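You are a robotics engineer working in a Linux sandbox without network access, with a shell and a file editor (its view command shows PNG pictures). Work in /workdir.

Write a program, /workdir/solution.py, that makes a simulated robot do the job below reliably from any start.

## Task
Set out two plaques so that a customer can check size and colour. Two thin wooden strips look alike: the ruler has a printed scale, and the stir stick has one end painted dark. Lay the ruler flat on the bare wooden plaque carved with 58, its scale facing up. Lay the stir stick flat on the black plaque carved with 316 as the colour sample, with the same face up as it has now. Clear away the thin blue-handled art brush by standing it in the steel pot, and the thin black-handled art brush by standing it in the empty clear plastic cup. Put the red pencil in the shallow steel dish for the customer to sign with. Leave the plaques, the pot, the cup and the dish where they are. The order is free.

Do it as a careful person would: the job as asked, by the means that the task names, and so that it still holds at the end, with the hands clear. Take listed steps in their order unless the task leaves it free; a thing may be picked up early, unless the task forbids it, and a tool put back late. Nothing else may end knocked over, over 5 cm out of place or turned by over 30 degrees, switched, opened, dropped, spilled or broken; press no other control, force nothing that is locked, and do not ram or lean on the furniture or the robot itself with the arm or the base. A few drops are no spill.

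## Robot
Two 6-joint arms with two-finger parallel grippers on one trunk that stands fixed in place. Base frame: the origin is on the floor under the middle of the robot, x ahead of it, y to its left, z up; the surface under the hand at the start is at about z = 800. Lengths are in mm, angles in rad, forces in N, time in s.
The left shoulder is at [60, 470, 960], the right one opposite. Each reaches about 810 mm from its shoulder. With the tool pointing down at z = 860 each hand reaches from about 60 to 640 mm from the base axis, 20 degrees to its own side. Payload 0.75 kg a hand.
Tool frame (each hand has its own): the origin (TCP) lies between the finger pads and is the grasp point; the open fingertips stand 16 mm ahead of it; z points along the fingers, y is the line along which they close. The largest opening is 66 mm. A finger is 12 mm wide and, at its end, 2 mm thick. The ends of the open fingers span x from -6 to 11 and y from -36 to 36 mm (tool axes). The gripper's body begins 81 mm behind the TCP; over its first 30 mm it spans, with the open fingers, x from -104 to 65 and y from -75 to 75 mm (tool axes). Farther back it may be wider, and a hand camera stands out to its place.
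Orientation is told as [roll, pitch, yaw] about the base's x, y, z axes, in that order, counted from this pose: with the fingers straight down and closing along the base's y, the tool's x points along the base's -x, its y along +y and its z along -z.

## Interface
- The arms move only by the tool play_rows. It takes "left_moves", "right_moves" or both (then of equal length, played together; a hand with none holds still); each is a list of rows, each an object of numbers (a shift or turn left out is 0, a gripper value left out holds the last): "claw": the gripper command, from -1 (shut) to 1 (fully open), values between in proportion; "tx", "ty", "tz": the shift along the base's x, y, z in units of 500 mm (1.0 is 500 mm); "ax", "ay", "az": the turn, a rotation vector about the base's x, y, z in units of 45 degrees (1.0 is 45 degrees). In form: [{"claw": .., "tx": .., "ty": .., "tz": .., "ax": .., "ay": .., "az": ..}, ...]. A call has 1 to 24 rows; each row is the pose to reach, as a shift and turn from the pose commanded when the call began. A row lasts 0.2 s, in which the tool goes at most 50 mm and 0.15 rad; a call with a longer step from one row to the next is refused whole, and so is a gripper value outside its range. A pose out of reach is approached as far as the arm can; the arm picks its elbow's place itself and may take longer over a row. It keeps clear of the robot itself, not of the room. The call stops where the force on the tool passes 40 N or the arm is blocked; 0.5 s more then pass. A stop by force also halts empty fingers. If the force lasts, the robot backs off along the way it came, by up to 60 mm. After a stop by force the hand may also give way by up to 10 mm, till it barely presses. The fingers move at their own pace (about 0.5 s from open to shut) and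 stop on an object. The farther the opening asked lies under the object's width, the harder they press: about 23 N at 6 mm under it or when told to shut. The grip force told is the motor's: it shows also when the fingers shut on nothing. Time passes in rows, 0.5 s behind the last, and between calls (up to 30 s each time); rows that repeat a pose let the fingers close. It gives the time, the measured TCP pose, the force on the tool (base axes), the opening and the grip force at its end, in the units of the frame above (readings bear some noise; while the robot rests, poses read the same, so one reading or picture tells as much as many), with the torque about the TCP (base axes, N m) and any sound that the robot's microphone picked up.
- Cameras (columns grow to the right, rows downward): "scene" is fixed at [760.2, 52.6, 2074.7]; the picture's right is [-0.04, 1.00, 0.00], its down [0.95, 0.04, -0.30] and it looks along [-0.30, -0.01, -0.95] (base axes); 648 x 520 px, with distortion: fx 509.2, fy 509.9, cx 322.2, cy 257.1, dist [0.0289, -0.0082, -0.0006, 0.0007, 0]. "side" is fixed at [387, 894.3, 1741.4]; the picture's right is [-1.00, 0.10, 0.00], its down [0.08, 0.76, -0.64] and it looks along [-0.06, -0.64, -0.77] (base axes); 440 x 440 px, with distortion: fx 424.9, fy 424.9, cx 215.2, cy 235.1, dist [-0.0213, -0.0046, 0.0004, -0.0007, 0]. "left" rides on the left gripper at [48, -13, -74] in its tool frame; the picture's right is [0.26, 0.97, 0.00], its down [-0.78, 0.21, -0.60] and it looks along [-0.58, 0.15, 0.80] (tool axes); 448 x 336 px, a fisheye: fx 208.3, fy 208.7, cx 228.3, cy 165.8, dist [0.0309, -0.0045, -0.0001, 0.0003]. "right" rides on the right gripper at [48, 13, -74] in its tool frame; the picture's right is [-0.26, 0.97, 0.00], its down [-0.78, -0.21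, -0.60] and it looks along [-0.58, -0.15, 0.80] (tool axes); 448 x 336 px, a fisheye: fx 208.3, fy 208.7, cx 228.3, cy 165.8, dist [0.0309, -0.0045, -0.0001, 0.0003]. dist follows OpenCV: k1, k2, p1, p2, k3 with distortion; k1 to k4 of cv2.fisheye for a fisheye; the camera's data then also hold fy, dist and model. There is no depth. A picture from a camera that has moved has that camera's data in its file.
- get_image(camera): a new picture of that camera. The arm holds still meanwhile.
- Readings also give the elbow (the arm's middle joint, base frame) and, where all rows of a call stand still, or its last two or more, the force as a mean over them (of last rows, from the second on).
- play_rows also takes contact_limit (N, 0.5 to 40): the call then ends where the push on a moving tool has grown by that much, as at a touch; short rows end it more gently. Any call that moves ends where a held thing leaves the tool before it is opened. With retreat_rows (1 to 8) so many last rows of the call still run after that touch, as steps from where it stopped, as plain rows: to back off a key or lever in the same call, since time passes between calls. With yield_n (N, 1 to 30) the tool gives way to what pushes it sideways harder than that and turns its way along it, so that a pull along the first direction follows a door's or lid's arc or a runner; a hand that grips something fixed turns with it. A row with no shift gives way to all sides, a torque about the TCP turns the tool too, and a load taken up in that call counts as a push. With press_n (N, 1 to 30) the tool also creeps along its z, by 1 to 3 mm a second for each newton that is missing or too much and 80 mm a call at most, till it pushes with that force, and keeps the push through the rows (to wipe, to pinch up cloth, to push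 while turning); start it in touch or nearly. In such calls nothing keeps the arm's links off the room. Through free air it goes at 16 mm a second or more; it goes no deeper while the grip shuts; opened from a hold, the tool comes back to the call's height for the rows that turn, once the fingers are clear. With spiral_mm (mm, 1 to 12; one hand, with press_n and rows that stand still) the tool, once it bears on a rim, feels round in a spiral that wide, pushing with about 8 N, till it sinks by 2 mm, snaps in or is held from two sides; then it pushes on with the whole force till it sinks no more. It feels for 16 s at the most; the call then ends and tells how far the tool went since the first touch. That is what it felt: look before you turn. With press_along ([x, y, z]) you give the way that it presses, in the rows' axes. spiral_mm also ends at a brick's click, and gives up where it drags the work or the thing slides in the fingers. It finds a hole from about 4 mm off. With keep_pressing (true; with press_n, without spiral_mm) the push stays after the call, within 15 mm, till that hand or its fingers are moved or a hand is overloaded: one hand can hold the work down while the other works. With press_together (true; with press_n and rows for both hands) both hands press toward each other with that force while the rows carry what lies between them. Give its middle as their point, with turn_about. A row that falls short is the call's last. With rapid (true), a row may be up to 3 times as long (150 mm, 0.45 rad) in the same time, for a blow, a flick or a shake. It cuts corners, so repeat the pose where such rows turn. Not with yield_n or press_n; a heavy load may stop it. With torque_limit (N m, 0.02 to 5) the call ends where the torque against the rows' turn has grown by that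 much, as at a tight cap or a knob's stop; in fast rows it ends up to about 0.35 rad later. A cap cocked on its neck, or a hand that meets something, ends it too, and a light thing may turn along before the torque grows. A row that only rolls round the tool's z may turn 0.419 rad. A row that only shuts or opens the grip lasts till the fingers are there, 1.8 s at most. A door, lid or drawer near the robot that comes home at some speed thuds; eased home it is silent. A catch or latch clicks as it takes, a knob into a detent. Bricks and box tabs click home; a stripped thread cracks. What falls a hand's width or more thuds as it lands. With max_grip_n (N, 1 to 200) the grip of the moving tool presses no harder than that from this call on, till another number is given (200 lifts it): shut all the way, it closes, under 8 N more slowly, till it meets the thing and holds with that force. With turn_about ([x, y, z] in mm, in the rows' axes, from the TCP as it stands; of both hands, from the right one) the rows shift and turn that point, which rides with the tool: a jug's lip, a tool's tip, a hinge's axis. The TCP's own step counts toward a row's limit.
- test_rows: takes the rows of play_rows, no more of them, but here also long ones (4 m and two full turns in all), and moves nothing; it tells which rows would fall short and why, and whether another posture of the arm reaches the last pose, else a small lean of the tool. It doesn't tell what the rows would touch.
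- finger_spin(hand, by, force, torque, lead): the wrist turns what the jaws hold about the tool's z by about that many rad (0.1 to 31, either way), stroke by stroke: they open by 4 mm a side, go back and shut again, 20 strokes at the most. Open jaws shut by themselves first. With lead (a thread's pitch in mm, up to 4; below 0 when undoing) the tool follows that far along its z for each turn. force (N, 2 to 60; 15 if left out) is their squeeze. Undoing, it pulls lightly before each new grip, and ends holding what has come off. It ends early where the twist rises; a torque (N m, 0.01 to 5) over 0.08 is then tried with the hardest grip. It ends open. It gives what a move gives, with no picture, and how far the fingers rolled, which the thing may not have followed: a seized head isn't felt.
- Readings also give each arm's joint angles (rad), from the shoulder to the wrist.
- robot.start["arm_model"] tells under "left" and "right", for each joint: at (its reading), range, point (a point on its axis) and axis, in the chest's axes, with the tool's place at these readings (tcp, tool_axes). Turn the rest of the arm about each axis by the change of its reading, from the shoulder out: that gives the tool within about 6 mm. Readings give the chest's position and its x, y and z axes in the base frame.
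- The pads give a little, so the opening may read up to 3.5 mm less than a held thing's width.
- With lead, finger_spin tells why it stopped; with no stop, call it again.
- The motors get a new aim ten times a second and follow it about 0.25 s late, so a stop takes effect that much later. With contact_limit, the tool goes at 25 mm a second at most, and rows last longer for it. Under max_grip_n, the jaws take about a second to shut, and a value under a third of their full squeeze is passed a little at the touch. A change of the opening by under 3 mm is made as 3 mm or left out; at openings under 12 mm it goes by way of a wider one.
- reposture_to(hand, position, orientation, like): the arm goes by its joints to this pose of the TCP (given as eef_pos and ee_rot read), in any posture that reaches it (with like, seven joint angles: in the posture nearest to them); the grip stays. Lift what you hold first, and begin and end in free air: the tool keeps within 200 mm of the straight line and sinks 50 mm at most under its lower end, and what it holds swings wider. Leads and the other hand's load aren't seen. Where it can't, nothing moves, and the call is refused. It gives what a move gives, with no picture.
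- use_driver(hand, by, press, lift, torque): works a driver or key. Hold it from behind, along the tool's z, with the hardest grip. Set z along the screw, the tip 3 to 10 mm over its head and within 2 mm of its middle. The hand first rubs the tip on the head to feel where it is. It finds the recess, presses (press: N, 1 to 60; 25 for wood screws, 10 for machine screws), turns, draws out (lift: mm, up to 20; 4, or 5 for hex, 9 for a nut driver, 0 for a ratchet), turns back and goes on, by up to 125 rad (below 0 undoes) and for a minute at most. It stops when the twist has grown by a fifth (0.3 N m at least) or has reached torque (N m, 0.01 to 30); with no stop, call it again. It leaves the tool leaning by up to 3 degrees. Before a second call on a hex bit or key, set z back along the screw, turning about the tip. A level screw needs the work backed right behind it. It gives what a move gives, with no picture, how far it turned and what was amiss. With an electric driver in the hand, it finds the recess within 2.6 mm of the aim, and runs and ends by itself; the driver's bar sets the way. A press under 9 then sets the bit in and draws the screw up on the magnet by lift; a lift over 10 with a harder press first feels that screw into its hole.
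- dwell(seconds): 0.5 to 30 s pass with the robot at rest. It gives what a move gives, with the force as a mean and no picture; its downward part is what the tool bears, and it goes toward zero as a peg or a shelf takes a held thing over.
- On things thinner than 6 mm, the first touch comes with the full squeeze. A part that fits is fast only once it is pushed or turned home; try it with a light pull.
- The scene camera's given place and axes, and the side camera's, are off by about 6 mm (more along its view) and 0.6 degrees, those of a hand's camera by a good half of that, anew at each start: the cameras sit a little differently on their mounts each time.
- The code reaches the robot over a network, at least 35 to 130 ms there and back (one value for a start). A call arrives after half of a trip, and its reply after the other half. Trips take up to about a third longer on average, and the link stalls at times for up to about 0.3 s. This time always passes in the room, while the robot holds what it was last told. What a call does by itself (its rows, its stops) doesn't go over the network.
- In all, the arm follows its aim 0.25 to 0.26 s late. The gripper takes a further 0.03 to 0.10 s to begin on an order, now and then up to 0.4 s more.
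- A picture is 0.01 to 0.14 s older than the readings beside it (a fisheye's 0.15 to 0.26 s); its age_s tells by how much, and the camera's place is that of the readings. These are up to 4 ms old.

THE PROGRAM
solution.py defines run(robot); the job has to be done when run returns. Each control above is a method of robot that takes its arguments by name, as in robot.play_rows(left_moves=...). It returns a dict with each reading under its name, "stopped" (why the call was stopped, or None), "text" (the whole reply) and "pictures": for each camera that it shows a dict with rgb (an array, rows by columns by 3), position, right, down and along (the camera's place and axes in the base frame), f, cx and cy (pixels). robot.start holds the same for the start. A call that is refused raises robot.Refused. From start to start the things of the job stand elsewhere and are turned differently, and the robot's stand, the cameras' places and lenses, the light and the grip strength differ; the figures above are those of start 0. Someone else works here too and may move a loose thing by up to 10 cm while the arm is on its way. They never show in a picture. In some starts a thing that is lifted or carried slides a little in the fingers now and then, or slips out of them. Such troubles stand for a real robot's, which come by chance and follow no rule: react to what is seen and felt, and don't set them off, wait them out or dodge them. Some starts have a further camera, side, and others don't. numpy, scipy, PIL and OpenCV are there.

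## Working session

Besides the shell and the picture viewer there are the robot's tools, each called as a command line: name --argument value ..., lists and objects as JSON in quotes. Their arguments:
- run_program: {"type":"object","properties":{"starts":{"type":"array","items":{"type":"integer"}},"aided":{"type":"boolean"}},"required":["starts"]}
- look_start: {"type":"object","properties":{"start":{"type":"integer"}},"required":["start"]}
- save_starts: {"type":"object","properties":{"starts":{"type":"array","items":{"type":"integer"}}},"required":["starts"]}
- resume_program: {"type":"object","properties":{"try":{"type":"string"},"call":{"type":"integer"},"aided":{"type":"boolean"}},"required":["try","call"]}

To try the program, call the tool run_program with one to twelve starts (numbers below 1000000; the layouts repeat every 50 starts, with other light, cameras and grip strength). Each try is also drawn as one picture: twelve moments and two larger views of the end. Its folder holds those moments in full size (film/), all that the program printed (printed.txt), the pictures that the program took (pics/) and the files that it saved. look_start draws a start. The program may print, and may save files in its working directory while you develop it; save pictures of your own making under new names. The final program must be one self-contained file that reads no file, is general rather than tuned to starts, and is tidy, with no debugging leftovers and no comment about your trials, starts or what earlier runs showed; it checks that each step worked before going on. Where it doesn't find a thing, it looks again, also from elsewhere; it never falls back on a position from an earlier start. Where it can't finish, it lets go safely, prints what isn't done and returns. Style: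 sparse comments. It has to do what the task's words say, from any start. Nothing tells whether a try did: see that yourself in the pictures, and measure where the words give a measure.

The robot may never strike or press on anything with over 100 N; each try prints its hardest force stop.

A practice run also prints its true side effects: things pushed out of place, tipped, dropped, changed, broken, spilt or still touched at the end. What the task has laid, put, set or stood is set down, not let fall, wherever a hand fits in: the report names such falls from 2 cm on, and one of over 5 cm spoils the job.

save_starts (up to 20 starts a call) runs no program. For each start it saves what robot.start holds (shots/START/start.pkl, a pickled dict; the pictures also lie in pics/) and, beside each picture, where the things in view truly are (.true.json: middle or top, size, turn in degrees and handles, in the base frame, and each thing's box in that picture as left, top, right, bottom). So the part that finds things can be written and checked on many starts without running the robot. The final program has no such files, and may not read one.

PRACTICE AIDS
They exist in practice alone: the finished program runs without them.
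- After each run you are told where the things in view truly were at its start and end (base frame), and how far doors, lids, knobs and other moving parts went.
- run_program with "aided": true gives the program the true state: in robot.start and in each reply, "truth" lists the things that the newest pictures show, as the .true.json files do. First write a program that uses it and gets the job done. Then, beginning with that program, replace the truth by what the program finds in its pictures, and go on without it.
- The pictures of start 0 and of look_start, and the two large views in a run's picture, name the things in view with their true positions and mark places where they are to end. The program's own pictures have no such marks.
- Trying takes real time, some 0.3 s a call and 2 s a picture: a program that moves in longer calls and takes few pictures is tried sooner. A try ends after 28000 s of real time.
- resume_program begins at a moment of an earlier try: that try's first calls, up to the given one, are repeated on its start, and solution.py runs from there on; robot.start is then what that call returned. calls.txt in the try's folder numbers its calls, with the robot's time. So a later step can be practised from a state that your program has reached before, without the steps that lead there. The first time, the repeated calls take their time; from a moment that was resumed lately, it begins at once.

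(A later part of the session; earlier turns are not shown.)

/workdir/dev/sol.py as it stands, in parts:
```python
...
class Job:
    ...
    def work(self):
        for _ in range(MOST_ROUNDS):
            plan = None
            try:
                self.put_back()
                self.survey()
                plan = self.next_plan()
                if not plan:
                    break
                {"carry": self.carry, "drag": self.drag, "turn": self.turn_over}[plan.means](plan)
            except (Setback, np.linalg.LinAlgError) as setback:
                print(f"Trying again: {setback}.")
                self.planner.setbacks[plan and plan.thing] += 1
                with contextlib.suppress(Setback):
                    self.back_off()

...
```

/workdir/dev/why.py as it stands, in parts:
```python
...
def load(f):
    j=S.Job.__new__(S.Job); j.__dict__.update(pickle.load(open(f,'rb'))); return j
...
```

```bash
cd /workdir; cat src/a_geometry.py src/b_things.py
```

```text
"""Lays the ruler and the stir stick on their plaques, stands the brushes and puts the pencil in the dish.

The scene camera finds the things. The hand cameras follow their edges, which also tells where the
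hands truly are, and every grasp and release is steered by that. Lengths in mm, angles in rad.
"""
import collections
import contextlib
import copy
import dataclasses
import functools
import itertools

import cv2
import numpy as np
from scipy import ndimage, optimize
from scipy.spatial.transform import Rotation

TABLE = 800.0
UP = np.array([0.0, 0.0, 1.0])
DOWN = np.diag([-1.0, 1.0, -1.0])
SIDE = {"left": -1, "right": 1}


# ---------------------------------------------------------------- geometry

def rot(vector):
    return Rotation.from_rotvec(vector).as_matrix()


def turn_of(matrix):
    return Rotation.from_matrix(np.array(matrix)).as_rotvec()


def rot_about(axis, angle):
    i, j = (axis + 1) % 3, (axis + 2) % 3
    R = np.zeros(np.shape(angle) + (3, 3))
    R[..., axis, axis] = 1
    R[..., i, i] = R[..., j, j] = np.cos(angle)
    R[..., j, i], R[..., i, j] = np.sin(angle), -np.sin(angle)
    return R


rot_x, rot_y, rot_z = (functools.partial(rot_about, axis) for axis in range(3))


def norm(vector):
    return np.linalg.norm(vector, axis=-1)


def unit(vector):
    return vector / np.maximum(norm(vector), 1e-9)[..., None]


def dots(a, b):
    return (a * b).sum(-1)


def ramp(value, low, high):
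    return np.clip((value - float(low)) / float(high - low), 0, 1)


def vectors(*parts):
    return np.stack(np.broadcast_arrays(*parts), -1).astype(float)


def combinations(*choices):
    return np.array(list(itertools.product(*choices)), float).T


class Pose:
    """A place and three axes, the columns of R; or an array of such poses."""

    def __init__(self, p, R):
        self.p = np.asarray(p, float)
        self.R = np.broadcast_to(R, self.p.shape + (3,))

    def __getitem__(self, index):
        return Pose(self.p[index], self.R[index])

    def __matmul__(self, inner):
        return Pose(self.p + dots(self.R, inner.p[..., None, :]), self.R @ inner.R)

    @property
    def yaw(self):
        return np.arctan2(self.R[..., 1, 0], self.R[..., 0, 0])

    def inverse(self):
        back = np.swapaxes(self.R, -1, -2)
        return Pose(-dots(back, self.p[..., None, :]), back)

    def place(self, points):
        return np.asarray(points) @ np.swapaxes(self.R, -1, -2) + (self.p if self.p.ndim == 1 else self.p[..., None, :])

    def local(self, points):
        return (np.asarray(points) - self.p) @ self.R

    def shifted(self, shift):
        return Pose(self.p + shift, self.R)

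    def twisted(self, twist):
        return Pose(self.p + twist[:3], rot(twist[3:]) @ self.R)

    def twist_to(self, end):
        return np.r_[end.p - self.p, turn_of(end.R @ self.R.T)]


class View:
    """A picture with its lens and the camera's pose."""

    def __init__(self, picture):
        self.rgb = picture["rgb"].astype(np.float32)
        self.pose = Pose(picture["position"], Rotation.from_matrix(
            np.column_stack([picture["right"], picture["down"], picture["along"]])).as_matrix())
        self.focal = np.array([picture["f"], picture.get("fy", picture["f"])])
        self.middle = np.array([picture["cx"], picture["cy"]])
        self.dist = np.r_[picture.get("dist", []), np.zeros(5)]
        self.fisheye = picture.get("model") == "fisheye"

    def at(self, pose):
        view = copy.copy(self)
        view.pose = pose
        return view

    def project(self, points):
        x, y, z = np.moveaxis(self.pose.local(points), -1, 0)
        k = self.dist
        if self.fisheye:
            r = np.maximum(np.hypot(x, y), 1e-9)
            angle = np.minimum(np.arctan2(r, z), 1.7)
            scale = angle * np.polyval([k[3], k[2], k[1], k[0], 1], angle ** 2) / r
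            u, v = x * scale, y * scale
        else:
            a, b = (np.clip(c / np.maximum(z, 1), -1.5, 1.5) for c in (x, y))
            r2 = a * a + b * b
            scale = np.polyval([k[4], k[1], k[0], 1], r2)
            u = a * scale + 2 * k[2] * a * b + k[3] * (r2 + 2 * a * a)
            v = b * scale + k[2] * (r2 + 2 * b * b) + 2 * k[3] * a * b
        return np.stack([u, v], -1) * self.focal + self.middle

    def shows(self, pixels, margin=4):
        size = np.array(self.rgb.shape[1::-1])
        inside = ((pixels > margin) & (pixels < size - 1 - margin)).all(-1)
        if self.fisheye:
            inside &= np.linalg.norm(pixels - self.middle, axis=-1) < size[0] / 2 - margin
        return inside

    def colours(self, pixels):
        flat = pixels.reshape(len(pixels), -1, 2).astype(np.float32)
        colours = cv2.remap(self.rgb, flat[..., 0], flat[..., 1], cv2.INTER_LINEAR, borderMode=cv2.BORDER_REPLICATE)
        return colours.reshape(*pixels.shape[:-1], 3)

    def changes(self, earlier, points):
        """From 0 to 1, how much each point looks unlike it did in an earlier picture of the same camera."""
        difference = copy.copy(self)
        difference.rgb = cv2.GaussianBlur(self.rgb - earlier.rgb, (0, 0), 0.8)
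        grain = np.median(norm(difference.rgb))
        return ramp(norm(difference.colours(self.project(points))), 2 * grain + 4, 3 * grain + 9)


# ---------------------------------------------------------------- the arms' kinematics and shape

UPPER_ARM, FOREARM, HAND, BEND = 305.9, 300.0, 199.7, 0.1974
LOWEST, HIGHEST = np.array([[-2.0, -1.5, 0.62, -2.0, 0.4, -2.8], [2.0, 1.12, 2.95, 2.0, 2.08, 2.8]])
JOINT_ENDS = np.array([[-3.0, -1.75, 0.1, -3.0, -1.75, -3.0], [3.0, 1.19, 3.05, 3.0, 2.15, 3.0]])
FINGERTIP = np.array([3.7, 0, 16.3])


def other(hand):
    return "left" if hand == "right" else "right"


def shoulder(hand):
    return np.array([60.0, -470.0 * SIDE[hand], 960.0])


def skeleton(hand, joints):
    """The elbow, the wrist and the tool's pose."""
    q, side = np.moveaxis(joints, -1, 0), SIDE[hand]
    fore = rot_z(side * q[0]) @ rot_y(q[1] + q[2])
    elbow = shoulder(hand) + UPPER_ARM * (rot_z(side * q[0]) @ rot_y(q[1] + BEND))[..., 2]
    wrist = elbow + FOREARM * fore[..., 2]
    R = fore @ rot_z(side * q[3]) @ rot_y(q[4]) @ rot_z(side * q[5])
    return elbow, wrist, Pose(wrist + HAND * R[..., 2], R)


def tool_at(hand, joints):
    return skeleton(hand, joints)[2]


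def joints_for(hand, tool):
    """The joint angles for a tool pose; the arm is stretched out toward one that is too far."""
    wrist, side = tool.p - HAND * tool.R[..., 2] - shoulder(hand), SIDE[hand]
    bend = np.arccos(np.clip((dots(wrist, wrist) - UPPER_ARM ** 2 - FOREARM ** 2) / (2 * UPPER_ARM * FOREARM), -1, 1))
    lean = (np.arctan2(norm(wrist[..., :2]), wrist[..., 2])
            - np.arctan2(FOREARM * np.sin(bend), UPPER_ARM + FOREARM * np.cos(bend)))
    heading = np.arctan2(wrist[..., 1], wrist[..., 0])
    M = rot_y(-lean - bend) @ rot_z(-heading) @ tool.R
    return vectors(side * heading, lean - BEND, bend + BEND, side * np.arctan2(M[..., 1, 2], M[..., 0, 2]),
                   np.arccos(np.clip(M[..., 2, 2], -1, 1)), side * np.arctan2(M[..., 2, 1], -M[..., 2, 0]))


def strain(joints):
    """What a posture costs; infinite outside the range in which the arm works well."""
    elbow, twist, wrist, roll = np.moveaxis(joints, -1, 0)[2:]
    beyond = np.maximum([(1.15 - elbow) / 0.25, (0.85 - elbow) / 0.05, np.abs(twist) / 1.5,
                         (0.8 - wrist) / 0.25, (np.abs(roll) - 2.4) / 0.3], 0)
    return np.where(((joints > LOWEST) & (joints < HIGHEST)).all(-1), (beyond ** 2).sum(0), np.inf)


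def gripper_balls(opening):
    """Balls (x, y, z, radius) that cover the gripper, in the tool frame."""
    finger = np.array([[0, 1.4, 15, 1.4], [3.7, 1.4, 15, 1.4], [7.4, 1.4, 15, 1.4], [-1, 3, 8, 3], [7, 3, 8, 3],
                       [-2.5, 5, -2, 5], [7, 5, -2, 5], [-4, 8, -15, 8], [7, 8, -15, 8], [-5, 14, -32, 14],
                       [8, 14, -32, 14], [-8, 20, -58, 21], [8, 20, -58, 21], [8, 38, -58, 20]])
    finger[:, 1] += opening / 2
    body = [[0, y, -100, 27] for y in (-54, -27, 0, 27, 54)] + [
        [45, -14, -88, 24], [45, 14, -88, 24], [42, 0, -122, 28], [-50, 0, -116, 30], [-80, -10, -106, 28],
        [-80, 10, -106, 28], [0, 0, -130, 42], [0, 0, -165, 42]]
    return np.vstack([finger, finger * [1, -1, 1, 1], body])


def arm_balls(hand, joints, opening):
    """The middles and radii of balls that cover the gripper and the forearm."""
    elbow, wrist, tool = skeleton(hand, joints)
    balls = gripper_balls(opening)
    fore = wrist[..., None, :] + np.linspace(0, 1, 9)[:, None] * (elbow - wrist)[..., None, :]
    return np.concatenate([tool.place(balls[:, :3]), fore], -2), np.r_[balls[:, 3], [42] * 9]


def first_hit(eye, rays, middles, radii):
    """How far each ray runs before it meets one of the balls."""
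    along = rays @ (middles - eye).T
    hit = (dots(middles - eye, middles - eye) - along ** 2 < radii ** 2) & (along > 0)
    return np.where(hit, along, np.inf).min(1)


# ---------------------------------------------------------------- the things and their outlines

# Colour mixes in which a thing is darker than the table.
WARM, COLD, RED, GREY = np.array([[-0.6, 0, 1], [1, 0, -0.4], [-0.2, 1, 0], [0.25, 0.25, 0.25]])
FLAT = Pose(TABLE * UP, np.eye(3))


class Edges:
    """Points on an outline, with its direction, the way out of the thing and the mix that shows it.

    An edge is a SIDE or an END against the table, a MARK within the thing, FAINT or against ANY ground.
    """

    FIELDS = ("point", "along", "out", "mix", "kind")
    SIDE, END, MARK, FAINT, ANY = range(5)

    def __init__(self, point, along, out, mix, kind=SIDE):
        count = len(point)
        self.point, self.along, self.out, self.mix = (np.broadcast_to(v, (count, 3)) for v in (point, along, out, mix))
        self.kind = np.broadcast_to(kind, count).copy()

    def __getitem__(self, chosen):
        return Edges(*(getattr(self, field)[chosen] for field in self.FIELDS))

    @staticmethod
    def join(parts):
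        return Edges(*(np.concatenate([getattr(part, field) for part in parts]) for field in Edges.FIELDS))


class Thing:
    """Its x is its long axis and its origin is at its foot; seat is its height and tilt where it lies."""

    height = 0
    faint = printed = False

    def __init__(self, name):
        self.name = name
        self.pose = None
        self.seat = FLAT
        self.settled = False
        self.overturned = False


class Slab(Thing):
    def __init__(self, name, length, width, height, jagged=0, printed=False):
        super().__init__(name)
        self.length, self.width, self.height, self.jagged, self.printed = length, width, height, jagged, printed

    def edges(self, view):
        eye, x, y = view.pose.p, self.pose.R[:, 0], self.pose.R[:, 1]
        sides = [(x, y, self.length - 2 * self.jagged, self.width, Edges.SIDE)]
        if not self.jagged:
            sides.append((y, x, self.width, self.length, Edges.END))
        parts = []
        for (along, across, length, width, kind), sign in itertools.product(sides, (-1, 1)):
            middle = self.pose.p + sign * across * width / 2
            if (eye - middle) @ across * sign < 0:
                middle = middle + self.height * self.pose.R[:, 2]
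            spots = np.linspace(5 - length / 2, length / 2 - 5, int(length / 6))
            parts.append(Edges(middle + np.outer(spots, along), along, sign * across, WARM, kind))
        return Edges.join(parts)

    def distance(self, points):
        half = np.array([self.length, self.width, self.height]) / 2
        beyond = np.abs(self.pose.local(points) - half * UP) - half
        return norm(np.maximum(beyond, 0)) + np.minimum(beyond.max(-1), 0)

    def crossing(self, eye, rays):
        eye, rays = self.pose.local(eye), rays @ self.pose.R
        reach = (np.linspace(0, self.height, 3) - eye[2]) / np.minimum(rays[:, 2:], -0.01)
        spots = np.abs(eye[:2] + reach[..., None] * rays[:, None, :2])
        return np.where((spots < np.array([self.length, self.width]) / 2 + 1.5).all(-1), reach, np.inf).min(1)

    def balls(self):
        x, y = combinations(np.linspace(-0.5, 0.5, 21) * (self.length - 4), np.array([-0.5, 0.5]) * (self.width - 4))
        return vectors(x, y, self.height / 2), np.full(len(x), self.height / 2)

    def shows_print(self, view, sees):
        """Whether a close view shows print on the upper face; unlike the wood's grain, it changes along the strip."""
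        end, side = self.length / 2 - 6, self.width / 2 - 4
        x, y = np.meshgrid(np.arange(-end, end, 0.5), np.arange(-side, side, 0.5))
        points = self.pose.place(vectors(x, y, self.height))
        away = norm(points - view.pose.p)
        visible = sees(points.reshape(-1, 3)).reshape(x.shape)
        near = ndimage.binary_erosion(visible & (away < away.min() + 25), np.ones((1, 21)))
        shade = np.log(view.colours(view.project(points))[..., 0] + 10)
        detail = ndimage.gaussian_filter(shade, (2, 1.5)) - ndimage.gaussian_filter(shade, (2, 6))
        return detail[near].std() > 0.013 if near.sum() > 1000 else not self.overturned

    def holds(self, thing):
        return self.spans(self.pose.local(thing.pose.place(thing.balls()[0])))

    def spans(self, points):
        return (np.abs(points[..., :2]) < [self.length / 2 - 8, self.width / 2 - 2]).all((-1, -2))

    def resting_poses(self, thing):
        """The ways, in its own frame, in which a strip can lie wholly on this plaque."""
        x, y, yaw = combinations(np.arange(-40, 41, 10), np.arange(-48, 49, 4), np.radians(np.arange(-16, 17, 2)))
        poses = Pose(vectors(x, y, self.height), rot_z(yaw))
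        return poses[self.spans(poses.place(thing.balls()[0]))]


class Rod(Thing):
    """profile: (place, radius) pairs; plain: spans of even colour; rings: (place, way out) where one ends."""

    def __init__(self, name, profile, plain, rings):
        super().__init__(name)
        self.spots, self.radii = np.array(profile, float).T
        self.plain, self.rings = plain, rings
        self.length = self.spots[-1] - self.spots[0]
        self.width = self.height = 2 * self.radii.max()

    def radius(self, spot):
        return np.interp(spot, self.spots, self.radii)

    def axis(self, spots):
        return self.pose.place(np.outer(spots, [1, 0, 0]) + UP * self.height / 2)

    def edges(self, view):
        eye, x, parts = view.pose.p, self.pose.R[:, 0], []
        for start, end, mix in self.plain:
            spots = np.linspace(start, end, max(7, int((end - start) / 6)))
            middle = self.axis(spots)
            across = unit(np.cross(x, middle - eye))
            blur = 1.3 * norm(middle - eye) / view.focal[0]
            radius = (self.radius(spots) ** 4 + blur ** 4) ** 0.25
            for out in (across, -across):
                parts.append(Edges(middle + out * radius[:, None], x, out, mix))
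        for spot, sign, mix in self.rings:
            middle = self.axis([spot])[0]
            across = unit(np.cross(x, middle - eye))
            points = middle + (np.outer([-0.35, 0, 0.35], across) + 0.85 * np.cross(x, across)) * self.radius(spot)
            parts.append(Edges(points, across * 0.2, sign * x, mix, Edges.END if spot == self.spots[0] else Edges.MARK))
        return Edges.join(parts)

    def distance(self, points):
        local = self.pose.local(points) - UP * self.height / 2
        spot = np.clip(local[..., 0], self.spots[0], self.spots[-1])
        local[..., 0] -= spot
        return norm(local) - self.radius(spot)

    def crossing(self, eye, rays):
        spots = np.arange(self.spots[0], self.spots[-1], 3.0)
        return first_hit(eye, rays, self.axis(spots), self.radius(spots) + 2)

    def balls(self):
        spots = np.linspace(self.spots[0], self.spots[-1], 21)
        return vectors(spots, 0, self.height / 2), self.radius(spots)


class Vessel(Thing):
    def __init__(self, name, foot, rim, height, clear=False):
        super().__init__(name)
        self.foot, self.rim, self.height, self.faint = foot, rim, height, clear
        self.length = self.width = 2 * rim

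    def edges(self, view):
        parts, kind = [], Edges.FAINT if self.faint else Edges.SIDE
        for radius, height in [(self.rim, self.height)] + [(self.foot, 0)] * self.faint:
            angles = np.linspace(0, 2 * np.pi, int(radius * 1.1), endpoint=False)
            out = np.column_stack([np.cos(angles), np.sin(angles), 0 * angles])
            ring = Edges(self.pose.p + radius * out + height * UP, np.cross(UP, out), out, GREY, kind)
            parts.append(ring[unit(view.pose.p - ring.point)[:, 2] > 0.35])
        return Edges.join(parts)

    def distance(self, points):
        local = np.asarray(points) - self.pose.p
        beside = vectors(norm(local[..., :2]) - self.foot, local[..., 2])
        wall = np.array([self.rim - self.foot, self.height])
        return norm(beside - np.clip(beside @ wall / (wall @ wall), 0, 1)[..., None] * wall)

    def crossing(self, eye, rays):
        shares = np.linspace(0, 1, 12)
        reach = (TABLE + self.height * shares - eye[2]) / np.minimum(rays[:, 2:], -0.01)
        radial = norm(eye[:2] + reach[..., None] * rays[:, None, :2] - self.pose.p[:2])
        inside = radial < self.foot + (self.rim - self.foot) * shares + 1.5
        return np.where(inside & (reach > 0), reach, np.inf).min(1)

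    def holds(self, thing):
        return norm(thing.pose.place(thing.balls()[0])[:, :2] - self.pose.p[:2]).min() < self.foot - 5

    def resting_poses(self, thing):
        """The ways, in its own frame, in which a rod can lean on this vessel's rim."""
        heading, skew, inset = combinations(np.radians(np.arange(0, 360, 2)), np.linspace(-0.6, 0.6, 9), (3, 14, 28))
        foot = rot_z(heading + skew)[..., 0] * (inset - self.foot)[:, None] + 4 * UP
        way = unit(rot_z(heading) @ np.array([self.rim - 4, 0, self.height + 3]) - foot)
        R = rot_z(np.arctan2(way[:, 1], way[:, 0])) @ rot_y(-np.arcsin(way[:, 2]))
        return Pose(foot + R @ np.array([thing.length / 2, 0, -thing.height / 2]), R)


class Border(Thing):
    """An edge of the table, which lies on its +y side."""

    length = 0

    def edges(self, view):
        spots = np.arange(-self.length / 2, self.length / 2, 9.0)
        edges = Edges(self.pose.place(np.outer(spots, [1, 0, 0])), self.pose.R[:, 0], self.pose.R[:, 1], GREY)
        return edges[np.full(len(spots), self.pose.local(view.pose.p)[1] > 0)]

    def crossing(self, eye, rays):
        reach = (TABLE - eye[2]) / np.minimum(rays[:, 2], -0.01)
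        return np.where(self.pose.local(eye + reach[:, None] * rays)[:, 1] < 1.5, reach, np.inf)


def make_things():
    brush = [(-112, 1.1), (-82, 2.2), (-42, 3.2), (-2, 4.0), (23, 4.4), (38, 4.2), (51, 3.3),
             (82.5, 2.8), (90, 3.6), (100, 2.6), (112, 0.9)]
    pencil = [(-88.5, 3.5), (72.5, 3.5), (88.5, 0.6)]

    def art_brush(name, mix):
        return Rod(name, brush, [(-104, 48, mix), (86, 106, WARM)], [(-112, -1, mix), (51, 1, mix), (82.5, -1, WARM)])

    things = [
        Slab("ruler", 312, 34, 3, printed=True), Slab("stir stick", 300, 27, 4),
        Slab("bare plaque", 399, 130, 19, jagged=32), Slab("black plaque", 399, 130, 19, jagged=32),
        art_brush("blue brush", COLD), art_brush("black brush", GREY),
        Rod("pencil", pencil, [(-58, 70, WARM)], [(-64, -1, RED), (72.5, 1, RED)]),
        Vessel("pot", 40, 40, 105), Vessel("cup", 35, 46.5, 85, clear=True), Vessel("dish", 64, 74.5, 41),
        Border("near edge"), Border("side edge")]
    return {thing.name: thing for thing in things}


def finger_edges(opening):
    """The outline of both fingertips as the hand's camera sees it, in the tool frame."""
    shape = np.array([[15, 15.55, -15], [8.6, 2.75, 16], [8.3, 0.2, 16.3], [-1.16, 0.2, 16.3], [-13.9, 3.6, -20]])
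    parts = []
    for sign in (-1, 1):
        corners = (shape + [0, opening / 2, 0]) * [1, sign, 1]
        for start, end, count, out in ((0, 1, 8, [1, sign, 0.5]), (2, 3, 4, [0, -sign, 0]), (3, 4, 8, [0, -sign, 0])):
            a, b = corners[start], corners[end]
            points = a + np.outer(np.linspace(0.15, 0.85, count), b - a)
            parts.append(Edges(points, unit(b - a), unit(np.array(out, float)), GREY))
    return Edges.join(parts)


def finger_mask(view, tool, opening):
    """Pixels that the fingers may cover."""
    mask = np.zeros(view.rgb.shape[:2], np.uint8)
    for sign in (-1, 1):
        hull = np.array([[8.6, 0, 16.3], [-1.2, 0, 16.3], [8.6, 3, 16], [15, 16, -15], [21, 28, -32], [27, 45, -45],
                         [24, 60, -70], [-14, 3, -20], [-26, 5, -55], [-30, 5, -80], [20, 0, -50], [0, 50, -90]])
        pixels = view.project(tool.place((hull + [0, opening / 2, 0]) * [1, sign, 1]))
        cv2.fillConvexPoly(mask, cv2.convexHull(pixels.round().astype(np.int32)), 1)
    return cv2.dilate(mask, np.ones((9, 9), np.uint8)) > 0
```

```bash
cd /workdir/dev; export OMP_NUM_THREADS=1; cat > /tmp/z.py <<'E'
import pickle,numpy as np,cv2
st,calls,ims=pickle.load(open('/workdir/runs/043_start275/calls.pkl','rb'))
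out=[]
for i in (63,69,75,77,101,103):
    im=list(calls[i-1][2]['pictures'].values())[0]['rgb'][20:260,160:310,::-1]
    im=cv2.resize(im,None,fx=3,fy=2.2,interpolation=cv2.INTER_CUBIC); cv2.putText(im,str(i),(4,16),0,.6,(0,255,255),2); out.append(im)
cv2.imwrite('/workdir/view/h.png',np.vstack([np.hstack(out[:3]),np.hstack(out[3:])]))
E
python /tmp/z.py; sed -n 6p ../runs/043_start275/log.txt
```

```text
[3] FOUND {'bare plaque': [0.93, 605.29, -361.15, 1.57], 'black plaque': [0.98, 605.29, 102.33, 1.57], 'ruler': [1.0, 485.9, -453.55, 1.47], 'stir stick': [0.99, 469.97, 132.51, 4.71], 'pencil': [1.0, 347.43, -111.04, 3.09], 'blue brush': [1.0, 390.93, 118.93, 5.03], 'black brush': [0.99, 310.98, -431.0, 1.52]}
```

View /workdir/view/h.png

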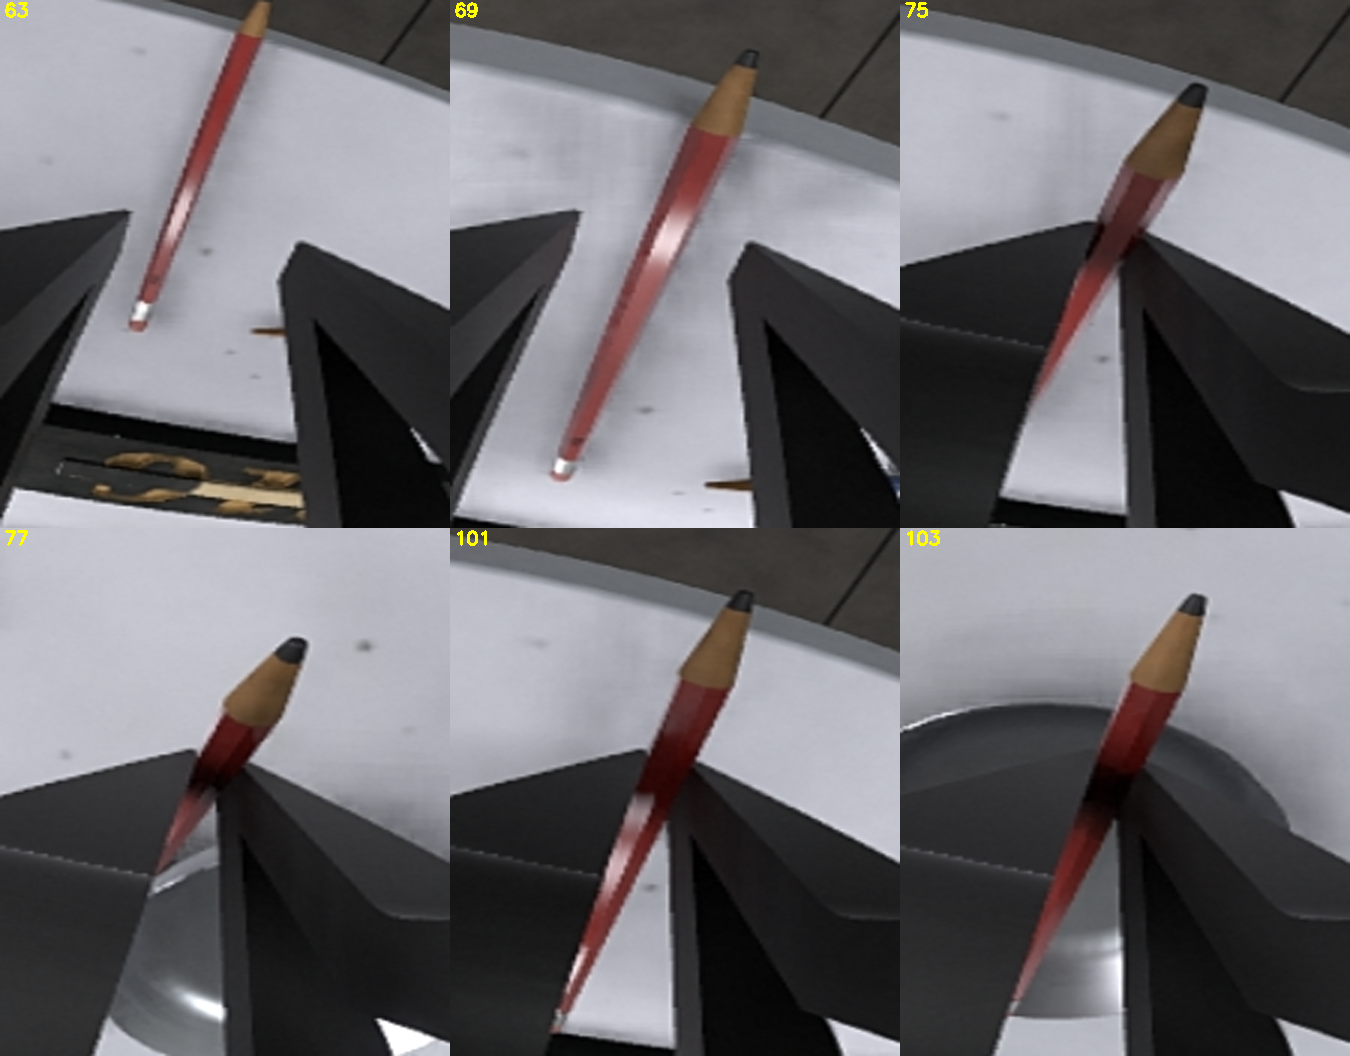

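```bash
cd /workdir/runs; for d in 03[3-9]_* 04*; do if [ -s $d/printed.txt ]; then echo "$d: $(cat $d/printed.txt | sed 's/Trying again: //' | tr '\n' '|' | cut -c1-250)"; fi; done
```

```text
033_start166: 3 [366.2, -516.0, 896.0] [1.1, -1.1, -9.0] 30.9 [([347.0, -520.0, 892.0], -169.0, 176)]|6 [363.9, -515.3, 941.6] [0.8, -0.2, -9.9] 30.9 [([345.0, -519.0, 938.0], -169.0, 176)]|9 [362.1, -512.8, 946.2] [12.8, -4.1, -0.2] 30.9 [([342.0, -512.0, 942.0],
034_start181: the blue brush is not where it was.|
034_start182: the ruler is not where it was.|
034_start183: the blue brush is not where it was.|
034_start184: the ruler slipped out of the fingers.|
034_start185: the ruler slipped out of the fingers.|
034_start186: the black brush is not where it was.|
034_start187: the black brush is not where it was.|
034_start216: the ruler is not where it was.|
035_start200: the ruler slipped out of the fingers.|the stir stick slipped out of the fingers.|
035_start203: the ruler slipped out of the fingers.|
035_start204: the blue brush is not where it was.|
035_start205: the pencil is not where it was.|
035_start206: the black brush is not where it was.|
036_start214: the black brush is not where it was.|
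036_start215: the ruler slipped out of the fingers.|the pencil is not where it was.|
036_start218: the stir stick slipped out of the fingers.|
036_start219: the black brush is not where it was.|
036_start220: the stir stick slipped out of the fingers.|
036_start221: the pencil is not where it was.|
036_start222: the ruler slipped out of the fingers.|
036_start224: the blue brush has shifted in the fingers.|
037_start226: the blue brush is not where it was.|
037_start231: the pencil is not where it was.|
037_start235: the pencil has shifted in the fingers.|the blue brush is not where it was.|
038_start40: the ruler slipped out of the fingers.|
038_start41: the ruler slipped out of the fingers.|the blue brush is not where it was.|
038_start42: the ruler slipped out of the fingers.|
038_start45: the stir stick slipped out of the fingers.|
039_start237: the ruler is not where it was.|
039_start238: the ruler is not where it was.|
039_start91: the ruler slipped out of the fingers.|the stir stick slipped out of the fingers.|the pencil is not where it was.|
039_start92: the stir stick slipped out of the fingers.|the stir stick slipped out of the fingers.|
039_start98: the blue brush is not where it was.|
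040_start1016: Not done: the blue brush is not in its place at the pot.|
040_start1021: the pencil is not where it was.|
040_start1039: the ruler is not where it was.|
041_start1016: the ruler is not where it was.|Not done: the blue brush is not in its place at the pot.|
043_start1016: the ruler is not where it was.|
043_start243: the ruler is not where it was.|
043_start275: the pencil is not where it was.|the pencil has shifted in the fingers.|
```

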